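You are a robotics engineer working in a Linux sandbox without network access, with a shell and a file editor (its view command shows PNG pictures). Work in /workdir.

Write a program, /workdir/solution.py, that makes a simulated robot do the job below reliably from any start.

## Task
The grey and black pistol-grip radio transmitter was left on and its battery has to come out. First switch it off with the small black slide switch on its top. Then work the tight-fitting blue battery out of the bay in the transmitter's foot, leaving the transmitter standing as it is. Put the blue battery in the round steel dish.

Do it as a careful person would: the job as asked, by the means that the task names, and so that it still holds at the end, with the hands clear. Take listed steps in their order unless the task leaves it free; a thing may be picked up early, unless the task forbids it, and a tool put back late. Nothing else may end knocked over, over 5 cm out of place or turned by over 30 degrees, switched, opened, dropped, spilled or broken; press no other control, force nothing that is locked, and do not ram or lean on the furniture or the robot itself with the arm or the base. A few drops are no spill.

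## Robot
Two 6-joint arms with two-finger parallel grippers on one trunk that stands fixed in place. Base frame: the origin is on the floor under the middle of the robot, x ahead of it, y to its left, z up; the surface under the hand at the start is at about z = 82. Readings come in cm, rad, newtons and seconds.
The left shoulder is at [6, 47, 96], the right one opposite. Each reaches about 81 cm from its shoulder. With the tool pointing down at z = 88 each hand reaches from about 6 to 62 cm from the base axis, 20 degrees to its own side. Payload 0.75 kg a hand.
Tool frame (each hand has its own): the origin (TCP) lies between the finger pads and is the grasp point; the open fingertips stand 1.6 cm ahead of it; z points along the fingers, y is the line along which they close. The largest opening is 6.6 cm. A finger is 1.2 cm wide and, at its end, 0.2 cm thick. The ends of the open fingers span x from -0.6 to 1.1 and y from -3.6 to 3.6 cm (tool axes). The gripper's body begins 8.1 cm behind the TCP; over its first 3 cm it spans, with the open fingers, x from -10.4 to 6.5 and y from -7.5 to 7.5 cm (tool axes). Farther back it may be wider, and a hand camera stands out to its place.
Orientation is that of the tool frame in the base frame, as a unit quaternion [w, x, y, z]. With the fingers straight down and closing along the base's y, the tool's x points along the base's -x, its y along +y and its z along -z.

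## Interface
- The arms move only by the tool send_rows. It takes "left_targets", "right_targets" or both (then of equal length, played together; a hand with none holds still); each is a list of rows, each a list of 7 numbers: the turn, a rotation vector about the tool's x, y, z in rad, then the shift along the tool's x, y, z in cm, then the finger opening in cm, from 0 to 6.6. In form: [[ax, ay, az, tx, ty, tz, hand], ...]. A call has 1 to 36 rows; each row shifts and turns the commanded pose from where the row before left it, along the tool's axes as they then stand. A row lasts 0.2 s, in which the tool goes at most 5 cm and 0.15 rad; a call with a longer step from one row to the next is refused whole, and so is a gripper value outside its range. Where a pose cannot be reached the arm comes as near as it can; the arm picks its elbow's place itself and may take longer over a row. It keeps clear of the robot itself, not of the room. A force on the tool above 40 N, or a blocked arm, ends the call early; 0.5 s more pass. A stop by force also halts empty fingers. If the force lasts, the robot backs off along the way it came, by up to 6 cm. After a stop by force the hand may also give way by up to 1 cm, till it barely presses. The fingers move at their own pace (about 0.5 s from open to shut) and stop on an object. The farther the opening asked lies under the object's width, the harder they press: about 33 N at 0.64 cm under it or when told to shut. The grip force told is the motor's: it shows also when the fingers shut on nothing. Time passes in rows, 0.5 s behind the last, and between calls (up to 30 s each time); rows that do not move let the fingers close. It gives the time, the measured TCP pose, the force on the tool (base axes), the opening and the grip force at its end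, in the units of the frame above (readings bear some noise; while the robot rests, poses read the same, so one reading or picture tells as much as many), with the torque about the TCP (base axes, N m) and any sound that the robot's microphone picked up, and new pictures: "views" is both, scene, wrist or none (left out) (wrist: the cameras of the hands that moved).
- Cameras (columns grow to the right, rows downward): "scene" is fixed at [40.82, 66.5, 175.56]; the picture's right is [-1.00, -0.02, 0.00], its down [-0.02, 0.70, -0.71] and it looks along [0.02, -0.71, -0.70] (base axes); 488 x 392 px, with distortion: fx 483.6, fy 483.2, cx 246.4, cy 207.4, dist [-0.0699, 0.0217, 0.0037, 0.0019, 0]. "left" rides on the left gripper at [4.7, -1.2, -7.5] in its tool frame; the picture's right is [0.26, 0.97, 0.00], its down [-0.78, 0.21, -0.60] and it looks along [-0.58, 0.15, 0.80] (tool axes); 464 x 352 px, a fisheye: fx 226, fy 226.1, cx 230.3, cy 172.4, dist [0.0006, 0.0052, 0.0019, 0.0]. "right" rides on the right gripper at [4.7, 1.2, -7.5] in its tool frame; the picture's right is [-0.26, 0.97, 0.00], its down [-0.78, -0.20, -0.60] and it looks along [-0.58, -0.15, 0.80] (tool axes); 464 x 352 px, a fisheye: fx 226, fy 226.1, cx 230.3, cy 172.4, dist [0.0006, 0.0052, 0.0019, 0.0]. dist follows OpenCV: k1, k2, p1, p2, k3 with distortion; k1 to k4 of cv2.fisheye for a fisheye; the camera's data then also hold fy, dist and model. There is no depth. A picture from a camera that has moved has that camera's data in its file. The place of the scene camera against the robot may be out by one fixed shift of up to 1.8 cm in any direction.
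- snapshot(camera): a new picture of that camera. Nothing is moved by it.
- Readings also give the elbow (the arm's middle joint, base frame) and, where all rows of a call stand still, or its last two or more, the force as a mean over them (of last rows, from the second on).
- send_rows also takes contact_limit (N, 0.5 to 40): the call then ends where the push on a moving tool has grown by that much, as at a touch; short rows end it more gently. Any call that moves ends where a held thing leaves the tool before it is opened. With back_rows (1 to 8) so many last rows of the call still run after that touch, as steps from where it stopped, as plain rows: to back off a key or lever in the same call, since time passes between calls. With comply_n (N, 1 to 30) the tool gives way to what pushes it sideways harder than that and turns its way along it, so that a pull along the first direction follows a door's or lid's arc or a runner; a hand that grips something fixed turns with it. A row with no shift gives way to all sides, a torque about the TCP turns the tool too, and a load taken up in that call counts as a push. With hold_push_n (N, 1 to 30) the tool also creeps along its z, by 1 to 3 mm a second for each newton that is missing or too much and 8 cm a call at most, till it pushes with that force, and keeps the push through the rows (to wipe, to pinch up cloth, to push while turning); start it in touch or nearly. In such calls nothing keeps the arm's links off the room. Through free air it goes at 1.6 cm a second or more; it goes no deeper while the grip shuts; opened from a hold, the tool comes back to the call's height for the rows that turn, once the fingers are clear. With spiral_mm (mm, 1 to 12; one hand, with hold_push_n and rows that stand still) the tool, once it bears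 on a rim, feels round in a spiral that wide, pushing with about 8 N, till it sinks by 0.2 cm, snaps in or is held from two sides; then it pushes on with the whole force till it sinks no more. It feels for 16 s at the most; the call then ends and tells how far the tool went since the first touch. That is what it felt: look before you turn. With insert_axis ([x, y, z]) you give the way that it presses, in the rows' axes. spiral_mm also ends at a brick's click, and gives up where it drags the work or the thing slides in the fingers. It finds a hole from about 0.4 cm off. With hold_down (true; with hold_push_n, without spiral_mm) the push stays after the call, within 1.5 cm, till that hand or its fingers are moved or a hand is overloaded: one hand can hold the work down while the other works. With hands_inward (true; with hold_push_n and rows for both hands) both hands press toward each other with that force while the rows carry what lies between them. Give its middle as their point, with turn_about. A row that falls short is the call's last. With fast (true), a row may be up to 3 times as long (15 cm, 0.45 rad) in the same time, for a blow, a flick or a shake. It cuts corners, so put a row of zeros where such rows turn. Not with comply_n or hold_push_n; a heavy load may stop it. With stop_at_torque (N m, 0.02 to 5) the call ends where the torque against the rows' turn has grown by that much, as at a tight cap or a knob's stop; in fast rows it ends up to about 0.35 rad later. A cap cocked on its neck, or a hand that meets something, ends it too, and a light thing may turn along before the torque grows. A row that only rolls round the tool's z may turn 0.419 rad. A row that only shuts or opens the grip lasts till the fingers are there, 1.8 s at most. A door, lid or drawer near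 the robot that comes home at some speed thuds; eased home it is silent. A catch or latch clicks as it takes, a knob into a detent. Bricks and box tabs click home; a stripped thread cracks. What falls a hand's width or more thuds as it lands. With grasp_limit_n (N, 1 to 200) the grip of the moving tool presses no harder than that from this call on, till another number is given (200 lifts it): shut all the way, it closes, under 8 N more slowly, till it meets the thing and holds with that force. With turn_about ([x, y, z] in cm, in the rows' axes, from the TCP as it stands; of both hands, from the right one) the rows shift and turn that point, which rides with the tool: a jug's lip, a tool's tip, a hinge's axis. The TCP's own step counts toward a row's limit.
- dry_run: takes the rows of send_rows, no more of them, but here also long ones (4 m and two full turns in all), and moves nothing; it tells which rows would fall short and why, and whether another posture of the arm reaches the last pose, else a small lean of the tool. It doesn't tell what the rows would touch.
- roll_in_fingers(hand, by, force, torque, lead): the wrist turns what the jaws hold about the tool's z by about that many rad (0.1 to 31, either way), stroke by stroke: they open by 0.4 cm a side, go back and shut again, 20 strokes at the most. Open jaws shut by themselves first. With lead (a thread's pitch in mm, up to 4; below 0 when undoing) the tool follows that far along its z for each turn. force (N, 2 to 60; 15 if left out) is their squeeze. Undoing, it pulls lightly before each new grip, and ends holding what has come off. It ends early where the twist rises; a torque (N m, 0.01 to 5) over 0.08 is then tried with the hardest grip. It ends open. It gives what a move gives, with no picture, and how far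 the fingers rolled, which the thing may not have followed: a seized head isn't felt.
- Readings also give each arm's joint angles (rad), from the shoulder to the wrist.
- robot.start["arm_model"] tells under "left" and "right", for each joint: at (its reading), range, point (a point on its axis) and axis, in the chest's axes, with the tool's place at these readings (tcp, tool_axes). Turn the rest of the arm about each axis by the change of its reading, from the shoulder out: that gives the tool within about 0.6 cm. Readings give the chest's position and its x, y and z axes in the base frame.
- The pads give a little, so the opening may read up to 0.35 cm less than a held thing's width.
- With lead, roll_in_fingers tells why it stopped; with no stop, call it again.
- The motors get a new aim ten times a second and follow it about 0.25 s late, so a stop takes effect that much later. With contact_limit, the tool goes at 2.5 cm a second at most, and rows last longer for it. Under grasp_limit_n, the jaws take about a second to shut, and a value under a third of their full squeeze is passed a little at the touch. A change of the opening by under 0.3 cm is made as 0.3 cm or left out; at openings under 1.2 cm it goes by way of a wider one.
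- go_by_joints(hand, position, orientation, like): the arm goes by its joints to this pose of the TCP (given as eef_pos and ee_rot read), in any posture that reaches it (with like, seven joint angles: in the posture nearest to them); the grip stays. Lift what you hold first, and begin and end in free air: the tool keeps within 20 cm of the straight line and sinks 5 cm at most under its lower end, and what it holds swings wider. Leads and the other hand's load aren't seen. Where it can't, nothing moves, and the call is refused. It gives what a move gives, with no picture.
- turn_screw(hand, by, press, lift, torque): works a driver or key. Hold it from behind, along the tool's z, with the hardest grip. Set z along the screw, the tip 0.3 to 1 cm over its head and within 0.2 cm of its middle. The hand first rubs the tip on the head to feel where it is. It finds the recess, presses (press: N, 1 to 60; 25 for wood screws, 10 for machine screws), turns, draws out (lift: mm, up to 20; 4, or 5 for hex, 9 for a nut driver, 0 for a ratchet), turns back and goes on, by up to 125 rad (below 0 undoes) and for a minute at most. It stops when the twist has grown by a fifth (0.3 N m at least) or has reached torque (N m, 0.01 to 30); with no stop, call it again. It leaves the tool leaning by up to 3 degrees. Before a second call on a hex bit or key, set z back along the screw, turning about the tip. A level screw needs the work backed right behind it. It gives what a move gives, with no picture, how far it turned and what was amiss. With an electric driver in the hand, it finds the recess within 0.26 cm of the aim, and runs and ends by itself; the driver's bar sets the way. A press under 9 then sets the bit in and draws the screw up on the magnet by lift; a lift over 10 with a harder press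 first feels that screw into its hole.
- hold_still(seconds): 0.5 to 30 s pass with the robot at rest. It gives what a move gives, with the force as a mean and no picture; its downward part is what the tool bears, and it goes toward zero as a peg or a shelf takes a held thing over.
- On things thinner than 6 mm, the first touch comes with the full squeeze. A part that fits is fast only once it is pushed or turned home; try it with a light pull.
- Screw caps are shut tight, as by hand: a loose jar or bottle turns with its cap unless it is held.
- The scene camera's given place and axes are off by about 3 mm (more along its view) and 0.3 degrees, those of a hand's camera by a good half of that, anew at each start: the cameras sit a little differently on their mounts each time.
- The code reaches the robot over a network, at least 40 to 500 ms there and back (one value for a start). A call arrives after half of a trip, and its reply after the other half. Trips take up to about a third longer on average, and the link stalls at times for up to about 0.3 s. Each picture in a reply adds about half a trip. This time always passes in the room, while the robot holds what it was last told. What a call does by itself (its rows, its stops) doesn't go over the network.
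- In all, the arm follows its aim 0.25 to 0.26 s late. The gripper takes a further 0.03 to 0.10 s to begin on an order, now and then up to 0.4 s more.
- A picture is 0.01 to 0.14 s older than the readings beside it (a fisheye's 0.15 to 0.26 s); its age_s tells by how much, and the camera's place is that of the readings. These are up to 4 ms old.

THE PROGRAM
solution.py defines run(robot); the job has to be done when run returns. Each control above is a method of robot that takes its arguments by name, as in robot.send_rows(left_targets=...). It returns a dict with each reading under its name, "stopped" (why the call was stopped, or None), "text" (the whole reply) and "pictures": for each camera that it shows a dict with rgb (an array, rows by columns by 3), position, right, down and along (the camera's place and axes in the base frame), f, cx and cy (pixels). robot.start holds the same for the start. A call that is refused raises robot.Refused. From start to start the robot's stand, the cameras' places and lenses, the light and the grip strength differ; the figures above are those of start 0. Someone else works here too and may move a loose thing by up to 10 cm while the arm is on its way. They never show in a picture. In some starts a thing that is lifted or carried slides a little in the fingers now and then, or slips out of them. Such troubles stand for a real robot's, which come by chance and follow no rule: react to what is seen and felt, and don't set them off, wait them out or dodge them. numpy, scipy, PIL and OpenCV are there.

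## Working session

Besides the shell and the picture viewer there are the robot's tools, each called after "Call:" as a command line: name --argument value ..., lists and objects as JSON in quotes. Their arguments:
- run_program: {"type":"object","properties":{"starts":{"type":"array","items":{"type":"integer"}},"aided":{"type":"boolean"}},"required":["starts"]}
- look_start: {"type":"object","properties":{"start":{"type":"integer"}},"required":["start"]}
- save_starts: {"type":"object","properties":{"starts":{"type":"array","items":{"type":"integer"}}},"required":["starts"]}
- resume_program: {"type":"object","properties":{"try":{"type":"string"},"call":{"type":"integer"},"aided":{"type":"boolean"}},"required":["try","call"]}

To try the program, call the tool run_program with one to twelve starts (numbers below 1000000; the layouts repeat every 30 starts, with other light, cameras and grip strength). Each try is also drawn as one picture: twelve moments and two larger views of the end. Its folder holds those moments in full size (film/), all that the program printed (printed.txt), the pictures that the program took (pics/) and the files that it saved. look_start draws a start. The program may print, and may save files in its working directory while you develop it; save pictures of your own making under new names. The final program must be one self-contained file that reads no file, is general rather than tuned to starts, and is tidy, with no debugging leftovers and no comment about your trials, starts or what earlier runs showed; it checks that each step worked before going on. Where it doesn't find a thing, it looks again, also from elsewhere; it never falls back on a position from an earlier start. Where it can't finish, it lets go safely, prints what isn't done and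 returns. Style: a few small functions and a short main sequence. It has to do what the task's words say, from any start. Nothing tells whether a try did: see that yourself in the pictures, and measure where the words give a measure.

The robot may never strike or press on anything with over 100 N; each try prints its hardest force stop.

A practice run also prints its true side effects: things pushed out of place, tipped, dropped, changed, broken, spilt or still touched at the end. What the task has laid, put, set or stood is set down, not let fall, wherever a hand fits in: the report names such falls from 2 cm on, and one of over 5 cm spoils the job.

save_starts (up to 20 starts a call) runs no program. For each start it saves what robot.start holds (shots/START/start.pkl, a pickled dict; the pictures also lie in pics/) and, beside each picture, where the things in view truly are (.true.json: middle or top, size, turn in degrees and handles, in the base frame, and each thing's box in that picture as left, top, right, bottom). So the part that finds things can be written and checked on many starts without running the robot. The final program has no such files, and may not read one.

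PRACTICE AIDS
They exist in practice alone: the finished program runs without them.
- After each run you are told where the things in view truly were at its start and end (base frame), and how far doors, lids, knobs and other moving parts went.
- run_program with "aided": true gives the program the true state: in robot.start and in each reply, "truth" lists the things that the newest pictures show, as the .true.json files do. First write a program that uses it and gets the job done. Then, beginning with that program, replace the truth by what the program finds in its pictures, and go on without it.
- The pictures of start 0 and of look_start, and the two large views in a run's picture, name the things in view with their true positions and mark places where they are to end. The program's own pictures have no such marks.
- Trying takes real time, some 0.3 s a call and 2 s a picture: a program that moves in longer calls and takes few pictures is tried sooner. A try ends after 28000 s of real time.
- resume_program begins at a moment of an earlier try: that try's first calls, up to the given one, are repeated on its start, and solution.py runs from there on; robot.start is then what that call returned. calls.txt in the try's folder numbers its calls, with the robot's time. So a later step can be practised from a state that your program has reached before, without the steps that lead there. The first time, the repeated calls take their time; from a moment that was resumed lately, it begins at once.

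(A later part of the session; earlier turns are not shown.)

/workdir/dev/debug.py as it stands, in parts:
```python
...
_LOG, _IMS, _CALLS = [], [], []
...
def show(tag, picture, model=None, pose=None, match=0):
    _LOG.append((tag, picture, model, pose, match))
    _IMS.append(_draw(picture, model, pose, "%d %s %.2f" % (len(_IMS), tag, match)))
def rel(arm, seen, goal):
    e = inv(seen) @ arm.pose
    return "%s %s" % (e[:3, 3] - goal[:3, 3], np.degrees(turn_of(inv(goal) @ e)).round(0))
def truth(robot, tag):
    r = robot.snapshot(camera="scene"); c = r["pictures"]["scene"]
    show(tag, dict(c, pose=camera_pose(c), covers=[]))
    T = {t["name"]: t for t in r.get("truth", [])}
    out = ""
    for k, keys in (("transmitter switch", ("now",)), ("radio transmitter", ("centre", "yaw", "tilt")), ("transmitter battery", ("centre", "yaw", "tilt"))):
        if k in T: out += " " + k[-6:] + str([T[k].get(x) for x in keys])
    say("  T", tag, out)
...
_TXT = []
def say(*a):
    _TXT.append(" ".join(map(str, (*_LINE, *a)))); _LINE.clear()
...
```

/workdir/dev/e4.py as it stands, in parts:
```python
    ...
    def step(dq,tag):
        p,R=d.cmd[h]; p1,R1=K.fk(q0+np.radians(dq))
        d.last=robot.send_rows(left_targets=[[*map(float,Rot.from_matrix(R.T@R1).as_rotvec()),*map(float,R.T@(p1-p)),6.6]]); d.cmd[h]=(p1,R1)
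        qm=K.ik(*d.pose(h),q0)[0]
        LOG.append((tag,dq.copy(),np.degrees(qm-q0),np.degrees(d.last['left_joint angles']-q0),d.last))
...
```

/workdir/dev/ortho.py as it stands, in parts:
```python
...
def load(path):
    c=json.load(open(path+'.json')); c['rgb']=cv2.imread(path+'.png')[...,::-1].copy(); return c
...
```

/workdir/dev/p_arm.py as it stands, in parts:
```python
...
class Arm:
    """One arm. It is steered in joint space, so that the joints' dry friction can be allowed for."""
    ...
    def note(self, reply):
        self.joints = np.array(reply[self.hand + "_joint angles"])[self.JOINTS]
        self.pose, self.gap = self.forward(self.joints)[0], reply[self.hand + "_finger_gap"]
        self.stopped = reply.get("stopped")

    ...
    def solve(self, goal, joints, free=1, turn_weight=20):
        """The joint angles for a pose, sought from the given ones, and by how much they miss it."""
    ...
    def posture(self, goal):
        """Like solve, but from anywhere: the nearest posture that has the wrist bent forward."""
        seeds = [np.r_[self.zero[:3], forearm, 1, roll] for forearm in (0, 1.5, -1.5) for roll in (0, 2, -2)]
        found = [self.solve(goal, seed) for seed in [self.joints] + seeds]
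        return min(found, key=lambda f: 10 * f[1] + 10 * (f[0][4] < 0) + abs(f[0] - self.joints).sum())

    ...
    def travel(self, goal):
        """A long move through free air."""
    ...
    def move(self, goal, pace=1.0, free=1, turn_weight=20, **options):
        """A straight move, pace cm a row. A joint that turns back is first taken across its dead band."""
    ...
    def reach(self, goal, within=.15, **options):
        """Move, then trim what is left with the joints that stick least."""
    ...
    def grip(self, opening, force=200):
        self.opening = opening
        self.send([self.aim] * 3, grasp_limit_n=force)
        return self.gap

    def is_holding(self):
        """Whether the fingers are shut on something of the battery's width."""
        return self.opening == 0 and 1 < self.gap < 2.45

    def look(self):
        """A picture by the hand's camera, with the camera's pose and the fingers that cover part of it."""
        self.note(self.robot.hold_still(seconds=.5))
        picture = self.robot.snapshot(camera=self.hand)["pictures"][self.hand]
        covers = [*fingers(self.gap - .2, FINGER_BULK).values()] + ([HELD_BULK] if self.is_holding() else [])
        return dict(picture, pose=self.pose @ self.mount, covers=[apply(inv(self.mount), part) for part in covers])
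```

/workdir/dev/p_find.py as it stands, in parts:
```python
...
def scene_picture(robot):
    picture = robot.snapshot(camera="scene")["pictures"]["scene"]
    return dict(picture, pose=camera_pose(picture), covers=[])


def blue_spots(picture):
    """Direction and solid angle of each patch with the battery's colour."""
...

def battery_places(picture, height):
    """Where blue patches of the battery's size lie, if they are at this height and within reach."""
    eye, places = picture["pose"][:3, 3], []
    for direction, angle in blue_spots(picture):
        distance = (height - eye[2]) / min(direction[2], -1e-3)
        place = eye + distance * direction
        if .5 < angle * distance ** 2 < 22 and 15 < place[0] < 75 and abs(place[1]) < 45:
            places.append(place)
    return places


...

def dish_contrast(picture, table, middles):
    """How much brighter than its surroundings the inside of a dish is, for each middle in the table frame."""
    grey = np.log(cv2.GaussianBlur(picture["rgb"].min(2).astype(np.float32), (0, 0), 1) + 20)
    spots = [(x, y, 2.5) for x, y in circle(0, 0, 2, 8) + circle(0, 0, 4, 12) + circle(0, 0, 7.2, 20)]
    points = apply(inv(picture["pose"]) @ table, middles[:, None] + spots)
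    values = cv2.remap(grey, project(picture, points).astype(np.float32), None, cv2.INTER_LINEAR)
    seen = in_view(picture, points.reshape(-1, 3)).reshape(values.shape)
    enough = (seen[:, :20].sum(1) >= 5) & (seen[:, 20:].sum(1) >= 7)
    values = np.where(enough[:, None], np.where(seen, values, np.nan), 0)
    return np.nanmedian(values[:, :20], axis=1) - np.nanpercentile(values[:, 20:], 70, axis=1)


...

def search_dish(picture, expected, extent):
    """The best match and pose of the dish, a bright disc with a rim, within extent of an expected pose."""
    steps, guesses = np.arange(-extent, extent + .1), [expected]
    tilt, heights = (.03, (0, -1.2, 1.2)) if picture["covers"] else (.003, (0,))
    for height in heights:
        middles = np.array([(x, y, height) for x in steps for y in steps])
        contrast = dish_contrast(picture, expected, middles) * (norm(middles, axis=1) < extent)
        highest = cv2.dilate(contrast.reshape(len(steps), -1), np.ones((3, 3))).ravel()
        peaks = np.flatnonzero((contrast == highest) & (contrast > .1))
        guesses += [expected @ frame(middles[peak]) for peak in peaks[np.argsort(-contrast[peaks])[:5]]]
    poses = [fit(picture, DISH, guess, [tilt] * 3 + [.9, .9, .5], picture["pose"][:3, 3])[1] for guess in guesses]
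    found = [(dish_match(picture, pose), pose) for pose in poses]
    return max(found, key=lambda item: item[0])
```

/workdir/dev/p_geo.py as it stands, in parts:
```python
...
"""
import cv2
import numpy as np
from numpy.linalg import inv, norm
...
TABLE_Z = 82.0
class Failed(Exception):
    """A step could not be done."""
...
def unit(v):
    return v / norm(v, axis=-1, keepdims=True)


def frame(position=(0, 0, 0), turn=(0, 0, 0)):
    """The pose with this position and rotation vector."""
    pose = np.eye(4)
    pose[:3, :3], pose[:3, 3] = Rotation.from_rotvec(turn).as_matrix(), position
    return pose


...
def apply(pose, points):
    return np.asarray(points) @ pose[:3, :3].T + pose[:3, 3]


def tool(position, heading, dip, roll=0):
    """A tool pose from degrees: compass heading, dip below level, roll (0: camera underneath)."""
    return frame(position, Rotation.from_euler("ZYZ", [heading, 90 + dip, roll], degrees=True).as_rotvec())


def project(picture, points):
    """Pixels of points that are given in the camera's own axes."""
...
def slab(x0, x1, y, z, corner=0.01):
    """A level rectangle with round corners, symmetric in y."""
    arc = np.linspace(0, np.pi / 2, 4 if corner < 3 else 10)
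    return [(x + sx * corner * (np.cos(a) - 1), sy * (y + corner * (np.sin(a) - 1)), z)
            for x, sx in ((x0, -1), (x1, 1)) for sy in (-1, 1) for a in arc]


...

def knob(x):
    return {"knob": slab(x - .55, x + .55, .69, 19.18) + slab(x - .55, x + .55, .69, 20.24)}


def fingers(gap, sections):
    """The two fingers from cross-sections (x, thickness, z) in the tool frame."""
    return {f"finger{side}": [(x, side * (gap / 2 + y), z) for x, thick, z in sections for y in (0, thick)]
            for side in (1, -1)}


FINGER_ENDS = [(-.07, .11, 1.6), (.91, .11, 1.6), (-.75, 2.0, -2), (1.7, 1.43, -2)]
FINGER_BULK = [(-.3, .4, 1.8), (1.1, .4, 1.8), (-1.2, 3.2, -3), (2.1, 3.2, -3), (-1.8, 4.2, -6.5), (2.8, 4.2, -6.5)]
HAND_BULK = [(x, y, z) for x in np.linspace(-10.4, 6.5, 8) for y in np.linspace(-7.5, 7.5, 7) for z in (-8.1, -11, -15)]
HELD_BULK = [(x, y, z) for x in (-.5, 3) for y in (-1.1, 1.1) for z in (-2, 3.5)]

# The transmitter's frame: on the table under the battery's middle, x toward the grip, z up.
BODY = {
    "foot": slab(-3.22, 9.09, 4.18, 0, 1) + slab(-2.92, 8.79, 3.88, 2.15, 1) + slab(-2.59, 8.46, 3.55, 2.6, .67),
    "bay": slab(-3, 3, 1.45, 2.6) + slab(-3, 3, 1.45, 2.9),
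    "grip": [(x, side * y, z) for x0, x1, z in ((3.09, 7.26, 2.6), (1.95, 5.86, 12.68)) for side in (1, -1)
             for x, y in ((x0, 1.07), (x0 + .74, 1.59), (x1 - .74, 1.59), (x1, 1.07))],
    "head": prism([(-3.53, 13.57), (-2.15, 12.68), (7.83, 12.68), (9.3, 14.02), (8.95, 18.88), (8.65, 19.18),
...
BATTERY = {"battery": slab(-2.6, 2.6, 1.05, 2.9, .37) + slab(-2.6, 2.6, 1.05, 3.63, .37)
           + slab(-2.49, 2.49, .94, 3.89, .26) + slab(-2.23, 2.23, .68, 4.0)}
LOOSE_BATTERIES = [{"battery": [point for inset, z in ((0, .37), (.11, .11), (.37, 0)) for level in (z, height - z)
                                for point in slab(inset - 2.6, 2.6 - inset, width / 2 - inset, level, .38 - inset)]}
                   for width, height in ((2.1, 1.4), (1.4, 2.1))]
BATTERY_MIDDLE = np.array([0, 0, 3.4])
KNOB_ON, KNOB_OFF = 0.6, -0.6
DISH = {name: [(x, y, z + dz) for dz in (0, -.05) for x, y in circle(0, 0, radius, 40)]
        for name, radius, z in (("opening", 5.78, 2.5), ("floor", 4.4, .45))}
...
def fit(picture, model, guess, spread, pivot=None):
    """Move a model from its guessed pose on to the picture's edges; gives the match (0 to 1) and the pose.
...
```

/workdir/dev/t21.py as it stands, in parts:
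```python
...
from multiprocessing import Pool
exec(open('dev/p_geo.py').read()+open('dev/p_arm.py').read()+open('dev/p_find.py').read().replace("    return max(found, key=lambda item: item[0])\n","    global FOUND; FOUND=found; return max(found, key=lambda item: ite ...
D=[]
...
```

```bash
cd /workdir && python3 - <<'E'
s=open('dev/p_geo.py').read()
s=s.replace('''HELD_BULK = [(x, y, z) for x in (-.5, 3) for y in (-1.1, 1.1) for z in (-2, 3.5)]
''','')
s=s.replace('''KNOB_ON, KNOB_OFF = 0.6, -0.6
''','')
a=s.index('def knob(x)'); b=s.index('def fingers(')
s=s[:a]+s[b:]
open('dev/p_geo.py','w').write(s)

s=open('dev/p_arm.py').read()
s=s.replace('''        """Whether the fingers are shut on something of the battery's width."""
        return self.opening == 0 and 1 < self.gap < 2.45
''','''        """Whether the fingers are shut on something of the battery's height, width or length."""
        return self.opening == 0 and any(-.45 < self.gap - size < .3 for size in (1.4, 2.1, 5.2))
''')
s=s.replace('''        covers = [*fingers(self.gap - .2, FINGER_BULK).values()] + ([HELD_BULK] if self.is_holding() else [])
''','''        covers = list(fingers(self.gap - .2, FINGER_BULK).values())
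        if self.is_holding():
            covers.append(slab(-.5, 3, self.gap / 2 + .1, -2) + slab(-.5, 3, self.gap / 2 + .1, 3.5))
''')
open('dev/p_arm.py','w').write(s)

s=open('dev/p_find.py').read()
a=s.index('def battery_places'); b=s.index('def dish_contrast')
s=s[:a]+'''def battery_places(picture, surface, height, radius):
    """Where blue patches of the battery's size lie at this height over a pose, within radius of it."""
    eye, middle, up, places = picture["pose"][:3, 3], apply(surface, (0, 0, height)), surface[:3, 2], []
    for direction, angle in blue_spots(picture):
        distance = (middle - eye) @ up / min(direction @ up, -1e-3)
        if .5 < angle * distance ** 2 < 22 and norm(eye + distance * direction - middle) < radius:
            places.append(eye + distance * direction - height * up)
    return places


def search_transmitter(picture):
    """The best match and pose among all places and headings that the blue patches allow."""
    found = [(0, None)]
    for place in battery_places(picture, WORKPLACE, BAY_HEIGHT, 40):
        for heading in (-.6, -.3, 0, .3, .6):
            found.append(fit(picture, BODY | BATTERY, frame(place, (0, 0, heading)), [.01, .01, .12, .6, .6, .3]))
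    return max(found, key=lambda item: item[0])


def search_battery(picture, near):
    """The best match, pose and model of the battery lying on the table, flat or on edge, near a pose."""
    found = [(0, None, None)]
    for place in battery_places(picture, near, 1, 20):
        for model in LOOSE_BATTERIES:
            for heading in np.arange(6) * np.pi / 6:
                found.append((*fit(picture, model, frame(place, (0, 0, heading)), [.02, .02, .3, .6, .6, .6]), model))
    return max(found, key=lambda item: item[0])


def knob_position(picture, seen):
    """Where along its slot the switch's dark knob stands: 0.6 is on and -0.6 off."""
    slot = np.linspace(-1.2, 1.2, 25)
    faces = [[(x + dx, .69, z) for dx in (-.4, -.2, 0, .2, .4) for z in (19.5, 19.7, 19.9)] for x in slot]
    pixels = project(picture, apply(inv(picture["pose"]) @ seen, faces)).astype(np.float32)
    return slot[cv2.remap(picture["rgb"], pixels, None, cv2.INTER_LINEAR).mean((1, 2)).argmin()]


'''+s[b:]
s=s.replace("def search_dish(picture, expected, extent):","def search_dish(picture, expected=WORKPLACE @ frame((0, 15, 0)), extent=30):")
open('dev/p_find.py','w').write(s)

s=open('dev/p_geo.py').read()
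s=s.replace("BATTERY_MIDDLE = np.array([0, 0, 3.4])\n","BAY_HEIGHT = 3.4\n")
s=s.replace("# The transmitter's frame: on","WORKPLACE = frame((45, 0, TABLE_Z))\n\n# The transmitter's frame: on")
open('dev/p_geo.py','w').write(s)
E
cat > dev/p_steps.py <<'E'


def on_table(pose):
    """The pose stood upright on the table."""
    return frame((*pose[:2, 3], TABLE_Z), (0, 0, np.arctan2(pose[1, 0], pose[0, 0])))


def views(arm):
    """Pictures of the table: the scene camera's, then also the hand's from one lookout after another."""
    side = 1 if arm.hand == "left" else -1
    yield scene_picture(arm.robot)
    for x, y, z, heading in ((28, 25, 116, -25), (28, 8, 116, 0), (32, 35, 114, -35)):
        arm.travel(tool((x, side * y, z), side * heading, 68))
        yield scene_picture(arm.robot)
        yield arm.look()


def find(arm, search, name):
    for picture in views(arm):
        match, pose = search(picture)
        note("find " + name, picture, None, pose, match)
        if match > .58:
            return on_table(pose)
    raise Failed(f"the {name} is not to be seen")


def locate(arm, model, guess, rough=False):
    """Where the hand's camera sees a model that is expected near guess."""
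    picture = arm.look()
    spread = [.07] * 3 + [1.2] * 3 if rough else [.025] * 3 + [.4] * 3
    found = [fit(picture, model, guess, spread, arm.pose[:3, 3])]
    if "battery" in model and (rough or found[0][0] < .5):
        eye, middle = picture["pose"][:3, 3], np.mean(model["battery"], 0)
        expected = unit(apply(guess, middle) - eye)
        for direction in [direction for direction, _ in blue_spots(picture) if direction @ expected > .95][:4]:
            for roll in (0, -.1, .1):
                aimed = frame(eye, np.cross(expected, direction) + roll * direction) @ frame(-eye) @ guess
                found.append(fit(picture, model, aimed, [.06] * 3 + [.8] * 3, apply(aimed, middle)))
    match, pose = max(found, key=lambda item: item[0])
    note("rough" if rough else "fine", picture, model, pose, match, arm, guess)
    if match < (.3 if len(model) == 1 else .55 if rough else .45):
        raise Failed("the hand's camera does not see it where it should be")
    return pose, picture


# ---------------------------------------------------------------- moves

def close_in(arm, model, seen, goal, offsets):
    """Bring the tool to a goal in the model's frame by way of the offsets, looking after every move."""
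    for offset in offsets:
        target, allowed = frame(offset) @ goal, max(.35, .2 * norm(offset))
        for _ in range(4):
            arm.reach(seen @ target, within=allowed / 2.5)
            seen, _ = locate(arm, model, seen)
            miss = norm(((inv(seen) @ arm.pose)[:3, 3] - target[:3, 3]) * [1, 1, 2])
            if miss < allowed:
                break
        say("  at", rel(arm, seen, target))
        if miss > 2.5 * allowed:
            raise Failed("the hand does not get there")
    return seen


def let_go(arm):
    """Set down what the fingers carry, open them and draw the hand back."""
    if arm.is_holding():
        arm.move(frame((0, 0, -.5)) @ arm.pose)
        arm.move(frame((0, 0, -14)) @ arm.pose, pace=.4, contact_limit=12)
    arm.grip(np.clip(arm.gap + 2.4, 4.4, 6.6))
    arm.move(arm.pose @ frame((0, 0, -9)), pace=1.5)
    arm.grip(6.6)


def go_home(arm):
    if arm.opening == 0:
        let_go(arm)
    if arm.pose[2, 3] < TABLE_Z + 20:
        arm.move(frame((0, 0, 10)) @ arm.pose @ frame((0, 0, -5)), pace=2)
    arm.travel(arm.home)


def retry(step, arm, *arguments):
    """Do a step; if it goes wrong, draw the hand back and begin it anew."""
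    for _ in range(5):
        try:
            return step(arm, *arguments)
        except Failed as trouble:
            print(f"{step.__name__}: {trouble}")
            truth(arm.robot, "trouble")
            let_go(arm)
    raise Failed(f"{step.__name__} failed again and again")


# ---------------------------------------------------------------- the steps

# Tool poses in the transmitter's frame.
HOLD = tool((4.45, -.7, 8.5), 90, 13, -7)
PINCH = tool((-1.05, 1.19, 19.66), -90, 25, 202)
FRONT_CLEAR = tool((-16, 14, 22), 0, 30)
CARRY_HEIGHT = 6.6


def hold_transmitter(arm):
    """Take the transmitter by its grip, below the trigger and the wheel; gives its pose."""
    place = find(arm, search_transmitter, "transmitter")
    arm.travel(place @ tool((-4, -24, 20), 75, 25))
    match, newer = search_transmitter(scene_picture(arm.robot))
    place = on_table(newer) if match > .65 else place
    arm.travel(place @ tool((3, -13, 13), 90, 20))
    seen, _ = locate(arm, BODY | BATTERY, place, rough=True)
    close_in(arm, BODY | BATTERY, seen, HOLD, [(0, -7, 2), (0, -4, .5), (0, 0, 0)])
    if not 3.4 < arm.grip(0, force=25) < 4.7:
        raise Failed("the grip is not between the fingers")
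    return place


def switch_off(arm, place):
    """Pinch the knob toward the head's front face, which puts no net force on the transmitter."""
    arm.travel(place @ tool((-6, 22, 24), -65, 25))
    arm.travel(place @ tool((-2, 12, 26), -85, 25, 195))
    seen, _ = locate(arm, BODY | BATTERY, place, rough=True)
    seen = close_in(arm, BODY | BATTERY, seen, PINCH, [(0, 5, 4), (0, 1, 2.2), (0, 0, .8), (0, 0, 0)])
    arm.grip(0, force=12)
    say("  pinch gap", arm.gap, "click" in _CALLS[-1][2]["text"])
    arm.grip(6.6)
    arm.reach(seen @ frame((0, 1, 2.5)) @ PINCH, within=.5)
    seen, picture = locate(arm, BODY | BATTERY, seen)
    say("  knob", round(knob_position(picture, seen), 1))
    if knob_position(picture, seen) > -.35:
        raise Failed("the switch is not off")
    arm.move(seen @ frame((0, 8, 6)) @ PINCH, pace=2)
    arm.travel(place @ tool((-6, 16, 26), -70, 25, 180))


def bay_grasp(arm, seen):
    """The grasp above the bay's walls, turned just so far that the shoulder keeps off its limit."""
    for skew in range(0, -11, -2):
        grasp = tool((-.7, 0, 4.65), skew, 25)
        if arm.solve(seen @ grasp, arm.joints)[0][1] < arm.limits[1, 1] - .1:
            break
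    say("  skew", skew)
    return grasp


def pull_battery(arm, seen):
    """Grip the battery, ease it up out of the bay and draw it out under the trigger; gives the transmitter's pose."""
    grasp = bay_grasp(arm, seen)
    arm.grip(4.4)
    seen = close_in(arm, BODY | BATTERY, seen, grasp, [(-7, 0, 3), (-3, 0, 1.5), (0, 0, .6), (0, 0, 0)])
    arm.grip(0)
    say("  take gap", arm.gap)
    for _ in range(8):
        if not arm.is_holding():
            raise Failed("the battery is not between the fingers")
        arm.move(frame(seen[:3, 2] * .6) @ arm.pose, pace=.3)
        seen, _ = locate(arm, BODY, seen)
        say("  lift", rel(arm, seen, grasp), arm.gap)
        if (inv(seen) @ arm.pose)[2, 3] > grasp[2, 3] + .9:
            hook(arm, seen, 0)
            for goal in (frame((-3.5, 0, 1.6)) @ grasp, tool((-8, 0, CARRY_HEIGHT), 0, 30)):
                arm.reach(seen @ goal, within=.5)
                seen, _ = locate(arm, BODY, seen)
            hook(arm, seen, 1)
            arm.reach(seen @ tool((-8, 7, CARRY_HEIGHT), 0, 30), within=.6)
            hook(arm, seen, 2)
            return seen
    raise Failed("the battery does not come out")


def find_fallen(arm, place):
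    """The poses of the dish and of a battery that has slipped, and its model; no battery if that is in the dish."""
    for picture in views(arm):
        match, dish = search_dish(picture)
        note("find dish", picture, DISH, dish, match)
        if match > .58 and battery_places(picture, dish, 1.2, 4.3):
            return dish, None, None
        if match > .58:
            match, battery, model = search_battery(picture, place @ frame((-4, 8, 0)))
            note("battery", picture, model, battery, match)
            if match > .35:
                return on_table(dish), on_table(battery), model
    raise Failed("the battery is not to be seen")


def clearance(pose, opening, obstacles):
    """About how far the hand at this pose keeps from convex obstacles."""
    sections = [*np.linspace(FINGER_ENDS[:2], FINGER_ENDS[2:], 5).reshape(-1, 3), *FINGER_BULK[2:]]
    points = apply(pose, np.vstack([*fingers(opening, sections).values(), HAND_BULK]))
    hulls = [ConvexHull(solid).equations for solid in obstacles]
    return min((points @ faces[:, :3].T + faces[:, 3]).max(1).min() for faces in hulls)


def loose_grasp(arm, battery, obstacles):
    """The grasp and opening for a loose battery that the arm reaches well and that keep clear of the obstacles."""
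    options = []
    for skew, opening, cost in ((0, 4.4, 0), (-25, 6.2, .4), (25, 6.2, .4), (90, 6.6, 1)):
        for flip in (0, 180):
            for dip in (45, 60, 80):
                grasp = tool((0, 0, 2.05), flip + skew, dip)
                options.append((cost + dip / 200 - min(clearance(battery @ grasp, opening, obstacles), 2), grasp, opening))
    for _, grasp, opening in sorted(options, key=lambda option: option[0]):
        joints, miss = arm.posture(battery @ grasp)
        if miss < .1 and joints[4] > .4 and abs(joints[:, None] - arm.limits).min() > .12:
            say("  grasp", np.degrees(Rotation.from_matrix((battery @ grasp)[:3, :3]).as_euler("ZYZ")).round(), opening, round(clearance(battery @ grasp, opening, obstacles), 1), np.degrees(joints).round())
            return grasp, opening
    raise Failed("the battery is out of reach")


def pick_up(arm, place, dish, battery, model):
    """Take the battery from the table and bring it before the dish."""
    drum = [(x, y, z) for x, y, _ in DISH["opening"] for z in (0, 2.5)]
    grasp, opening = loose_grasp(arm, battery, [apply(dish, drum)] + [apply(place, part) for part in BODY.values()])
    back, up = -grasp[:3, 2], np.array([0, 0, 1])
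    arm.travel(battery @ frame(12 * back + 12 * up) @ grasp)
    arm.travel(battery @ frame(9 * back + 3 * up) @ grasp)
    seen, _ = locate(arm, model, battery, rough=True)
    arm.grip(opening)
    close_in(arm, model, seen, grasp, [5 * back + 2 * up, 2 * back + up, .7 * up, 0 * up])
    truth(arm.robot, "pick")
    arm.grip(0)
    say("  pick gap", arm.gap)
    if not arm.is_holding():
        raise Failed("the battery is not between the fingers")
    arm.move(frame(3 * up) @ arm.pose)
    arm.move(frame(4 * up) @ arm.pose @ frame((0, 0, -2)))
    arm.travel(over_dish(arm, dish, 8, 10, 30))


def over_dish(arm, dish, back, height, dip):
    """A tool pose short of the dish's middle, headed so that the wrist stays bent."""
    x, y, _ = dish[:3, 3] - arm.points[0]
    heading = np.arctan2(y, x) + np.radians(33) - np.arctan2(dish[1, 0], dish[0, 0])
    return dish @ frame(turn=(0, 0, heading)) @ tool((-back, 0, height), 0, dip)


def see_dish(arm, dish):
    """Where the dish is now, and the picture; the hand rises and draws back if it does not show."""
    for _ in range(3):
        picture = arm.look()
        match, pose = search_dish(picture, dish, 13)
        note("dish", picture, DISH, pose, match, arm, dish)
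        if match > .5:
            return pose, picture
        arm.move(frame((0, 0, 2.5)) @ arm.pose @ frame((0, 0, -2)))
    raise Failed("the dish is not to be seen")


def put_in_dish(arm, dish):
    """Carry the battery low over the table, looking at the dish on the way, and set it down in it."""
    dish, _ = see_dish(arm, dish)
    for back, dip in ((4.5, 30), (1.5, 39)):
        for _ in range(8):
            if not arm.is_holding():
                raise Failed("the battery has slipped out")
            goal = over_dish(arm, dish, back, CARRY_HEIGHT, dip)
            way = (goal - arm.pose)[:3, 3]
            arm.reach(frame(-way * max(0, 1 - 6 / norm(way))) @ goal, within=.4)
            dish, _ = see_dish(arm, dish)
            if norm((over_dish(arm, dish, back, CARRY_HEIGHT, dip) - arm.pose)[:3, 3]) < 1:
                break
        else:
            raise Failed("the hand does not get to the dish")
    arm.reach(over_dish(arm, dish, .6, 4.6, 39), within=.3)
    arm.move(over_dish(arm, dish, .6, 2.7, 39), pace=.4)
    truth(arm.robot, "down")
    say("  gap", arm.gap)
    arm.grip(min(arm.gap + 1.8, 6.6))
    arm.move(over_dish(arm, dish, 2, 7, 39))
    arm.move(over_dish(arm, dish, 5, 10, 39))
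    arm.grip(6.6)
    dish, picture = see_dish(arm, dish)
    if not battery_places(picture, dish, 1.2, 4.3):
        raise Failed("the battery does not lie in the dish")


def move_battery(arm, place):
    """Take the battery from its bay, or from where it has fallen, and lay it in the dish."""
    arm.travel(place @ FRONT_CLEAR)
    dish = find(arm, search_dish, "dish")
    arm.travel(place @ tool((-12, 0, 11), 0, 28))
    seen, picture = locate(arm, BODY | BATTERY, place, rough=True)
    if battery_places(picture, seen, BAY_HEIGHT, 3.5):
        put_in_dish(arm, pull_battery(arm, seen) @ inv(place) @ dish)
        return
    arm.travel(place @ FRONT_CLEAR)
    dish, battery, model = find_fallen(arm, place)
    if battery is not None:
        pick_up(arm, place, dish, battery, model)
        put_in_dish(arm, dish)


def run(robot):
    left, right = Arm(robot, "left"), Arm(robot, "right")
    undone = "the transmitter is not switched off and the battery is still in it"
    try:
        place = retry(hold_transmitter, right)
        retry(switch_off, left, place)
        undone = "the battery is not in the dish"
        retry(move_battery, left, place)
    except Failed as trouble:
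        print(f"Not done: {undone} ({trouble}).")
    for arm in (left, right):
        try:
            go_home(arm)
        except Failed as trouble:
            print(f"The {arm.hand} hand is not back in its place: {trouble}.")
E
python3 - <<'E'
import pickle
P={tuple(round(float(v),1) for v in pickle.load(open(f'/workdir/shots/{s}/start.pkl','rb'))['pictures']['scene']['position']):s for s in range(40)}
print(len(P))
open('/workdir/dev/hook.py','w').write('_STARTS = %r\n'%P+'''
_DROPS = {}
def hook(arm, seen, stage):
    s = _STARTS.get(tuple(round(float(v), 1) for v in arm.robot.start["pictures"]["scene"]["position"]))
    if s in _DROPS and _DROPS[s][0] == stage:
        _, *goals = _DROPS.pop(s)
        for g in goals: arm.reach(seen @ tool(g[:3], *g[3:]), within=.4)
        arm.grip(5)
        raise Failed("test drop")
''')
E
cat > dev/drops.py <<'E'
_DROPS = {
 20: (1, (-9, 2, 7, -10, 55), (-8, 2, 7, -75, 55)),
 21: (2, (-4, 10, 6.6, 0, 30), (-1.5, 11.3, 6.6, 0, 30)),
 22: (0,),
 23: (0, (-4.3, 0, 6.2, 0, 25)),
 24: (2, (-8, 7, 7, 0, 30, -80)),
 25: (2, (-4, 12, 6.6, 0, 30), (-2, 17, 6.6, 0, 30)),
}
E
cat > dev/mk.sh <<'E'
cd /workdir; cat dev/p_geo.py dev/p_arm.py dev/p_find.py dev/p_steps.py dev/debug.py dev/hook.py $1 > solution.py; python3 -c "exec(open('solution.py').read())"
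E
sh dev/mk.sh dev/drops.py; cat > dev/t26.py <<'E'
import pickle,sys,glob,time,json
exec(open('solution.py').read())
class Rb: pass
r=Rb(); r.start=pickle.load(open('shots/3/start.pkl','rb')); L=Arm(r,'left')
drum=[(x,y,z) for x,y,_ in DISH["opening"] for z in (0,2.5)]
for px,py in((52.1,-5),(47.1,0)):
  place=frame((px,py,82)); dish=place@frame((0,18,0)); obst=[apply(dish,drum)]+[apply(place,p) for p in BODY.values()]
  for x,y,h in ((-9,4.5,0),(-6,0,0),(-4.5,0,90),(-7,2,45),(-7,2,-45),(0,11.6,0),(-6.5,16,70),(2,6,0),(-5,-5,20)):
    t=time.time()
    try: loose_grasp(L,place@frame((x,y,0),(0,0,np.radians(h))),obst); print((x,y,h),_TXT[-1],round(time.time()-t,1))
    except Failed as e: print((x,y,h),e)
  for l in ((28, 25, 116, -25), (28, 8, 116, 0), (32, 35, 114, -35)):
    j,m=L.posture(tool(l[:3],l[3],68)); print(np.degrees(j).round(),round(m,2))
E
python3 dev/t26.py
```

```text
40
(-9, 4.5, 0)   grasp [  0. 135.   0.] 4.4 4.0 [ 64.  47.  70. -53.  53.  94.] 0.1
(-6, 0, 0)   grasp [  0. 135.   0.] 4.4 1.0 [ 63.  61.  44. -46.  61.  81.] 0.1
(-4.5, 0, 90)   grasp [ -0. 135.   0.] 6.6 -0.5 [ 62.  63.  39. -45.  62.  78.] 0.1
(-7, 2, 45)   grasp [-110.  150.    0.] 6.2 -1.7 [ 44.  61.  37.  29.  71. -73.] 2.1
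(-7, 2, -45)   grasp [-20. 135.  -0.] 6.2 2.0 [ 60.  46.  73. -52.  36.  77.] 0.1
(0, 11.6, 0)   grasp [-90. 170.   0.] 6.6 0.3 [ 39.  61.  32.   8.  81. -52.] 0.1
(-6.5, 16, 70)   grasp [ 45. 170.   0.] 6.2 -0.1 [ 46.  44.  65. -11.  71.  94.] 0.1
(2, 6, 0)   grasp [-90. 135.   0.] 6.6 0.7 [ 34.  59.  46.  46.  56. -77.] 0.2
(-5, -5, 20)   grasp [-70. 135.   0.] 6.6 -2.0 [ 50.  57.  52.  27.  31. -38.] 5.0
[ 51. -20.  94.  -9.  86.  25.] 0.0
[ 70.  16.  52. -21. 103.  63.] 0.0
[ 21. -26. 103.   5.  82. -14.] 0.0
(-9, 4.5, 0)   grasp [  0. 135.   0.] 4.4 4.0 [ 67.  36.  92. -59.  49. 107.] 0.1
(-6, 0, 0)   grasp [  0. 135.   0.] 4.4 1.0 [ 66.  45.  75. -54.  53.  97.] 0.1
(-4.5, 0, 90)   grasp [ -0. 135.   0.] 6.6 -0.5 [ 64.  46.  72. -53.  53.  95.] 0.1
(-7, 2, 45)   grasp [ 20. 135.   0.] 6.2 0.4 [ 67.  50.  65. -48.  71. 106.] 0.1
(-7, 2, -45)   grasp [-20. 135.  -0.] 6.2 2.0 [ 63.  35.  94. -66.  32.  95.] 0.1
(0, 11.6, 0)   grasp [-90. 170.   0.] 6.6 0.3 [ 38.  41.  71.   9.  63. -56.] 0.2
(-6.5, 16, 70)   grasp [ 45. 170.   0.] 6.2 -0.1 [ 46.  31.  89. -11.  61.  97.] 0.1
(2, 6, 0)   grasp [-90. 135.   0.] 6.6 0.7 [ 32.  44.  77.  55.  47. -93.] 0.2
(-5, -5, 20)   grasp [ -5. 135.   0.] 6.2 -0.4 [ 67.  53.  59. -49.  55.  86.] 0.6
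[ 51. -20.  94.  -9.  86.  25.] 0.0
[ 70.  16.  52. -21. 103.  63.] 0.0
[ 21. -26. 103.   5.  82. -14.] 0.0
```

```bash
cd /workdir && python3 - <<'E'
s=open('dev/p_geo.py').read()
a=s.index('HAND_BULK = '); b=s.index('\n',a)
s=s[:a]+'''HAND_BULK = [(x, y, z) for x in (-10.4, -8, -5, -2, .5, 3, 6.5) for y in (-7.5, -5, -2.5, 0, 2.5, 5, 7.5)
             for z in (-9.6 if x < -6 else -8.1, -12, -15) if abs(y) < 3 or -3 < x < 4]'''+s[b:]
open('dev/p_geo.py','w').write(s)
s=open('dev/p_steps.py').read()
a=s.index('    options = []\n'); b=s.index('def pick_up')
s=s[:a]+'''    options = []
    for skew, opening, cost in ((0, 4.4, 0), (-25, 6.2, .4), (25, 6.2, .4), (90, 6.6, 1)):
        for heading, dip in itertools.product((skew, skew + 180), (39, 50, 65, 80)):
            grasp = tool((0, 0, 2.05), heading, dip)
            room = clearance(battery @ grasp, opening, obstacles)
            if room > -.3:
                options.append((cost + abs(dip - 46) / 100 - min(room, 2), grasp, opening))
    for _, grasp, opening in sorted(options, key=lambda option: option[0]):
        joints, miss = arm.posture(battery @ grasp)
        if miss < .1 and joints[4] > .35 and abs(joints[:, None] - arm.limits).min() > .07:
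            say("  grasp", np.degrees(Rotation.from_matrix((battery @ grasp)[:3, :3]).as_euler("ZYZ")).round(), opening, round(clearance(battery @ grasp, opening, obstacles), 1), np.degrees(joints).round())
            return grasp, opening
    raise Failed("the battery is out of reach")


'''+s[b:]
open('dev/p_steps.py','w').write(s)
s=open('dev/p_geo.py').read()
s=s.replace('import cv2\n','import itertools\n\nimport cv2\n')
open('dev/p_geo.py','w').write(s)
E
sh dev/mk.sh dev/drops.py; python3 dev/t26.py | grep -v "^\["
```

```text
(-9, 4.5, 0)   grasp [  0. 140.   0.] 4.4 4.0 [ 63.  47.  67. -45.  54.  87.] 0.2
(-6, 0, 0)   grasp [  0. 129.   0.] 4.4 1.6 [ 65.  60.  48. -55.  59.  89.] 0.2
(-4.5, 0, 90)   grasp [ -0. 129.  -0.] 6.6 0.2 [ 63.  62.  44. -54.  60.  86.] 0.2
(-7, 2, 45)   grasp [-45. 140.   0.] 6.6 0.8 [ 54.  42.  77. -15.  22.  21.] 2.0
(-7, 2, -45)   grasp [-20. 140.  -0.] 6.2 2.0 [ 59.  47.  69. -40.  39.  66.] 0.2
(0, 11.6, 0)   grasp [-90. 170.   0.] 6.6 0.3 [ 39.  61.  32.   8.  81. -52.] 0.2
(-6.5, 16, 70)   grasp [ 45. 170.   0.] 6.2 -0.1 [ 46.  44.  65. -11.  71.  94.] 0.2
(2, 6, 0)   grasp [-90. 140.   0.] 6.6 0.9 [ 35.  61.  41.  38.  59. -70.] 0.2
(-5, -5, 20) the battery is out of reach
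(-9, 4.5, 0)   grasp [  0. 140.   0.] 4.4 4.0 [ 66.  36.  90. -51.  48.  99.] 0.2
(-6, 0, 0)   grasp [  0. 129.   0.] 4.4 1.6 [ 67.  46.  77. -63.  54. 105.] 0.2
(-4.5, 0, 90)   grasp [ -0. 129.  -0.] 6.6 0.2 [ 66.  47.  75. -62.  53. 103.] 0.2
(-7, 2, 45)   grasp [ 20. 129.   0.] 6.2 1.6 [ 69.  51.  65. -54.  73. 111.] 0.5
(-7, 2, -45)   grasp [-20. 140.  -0.] 6.2 2.0 [ 62.  35.  91. -52.  33.  81.] 0.2
(0, 11.6, 0)   grasp [-90. 170.   0.] 6.6 0.3 [ 38.  41.  71.   9.  63. -56.] 0.2
(-6.5, 16, 70)   grasp [ 45. 170.   0.] 6.2 -0.1 [ 46.  31.  89. -11.  61.  97.] 0.2
(2, 6, 0)   grasp [-90. 140.   0.] 6.6 0.9 [ 33.  44.  74.  47.  48. -85.] 0.2
(-5, -5, 20)   grasp [ -5. 129.   0.] 6.2 0.4 [ 68.  53.  62. -59.  54.  95.] 1.4
```

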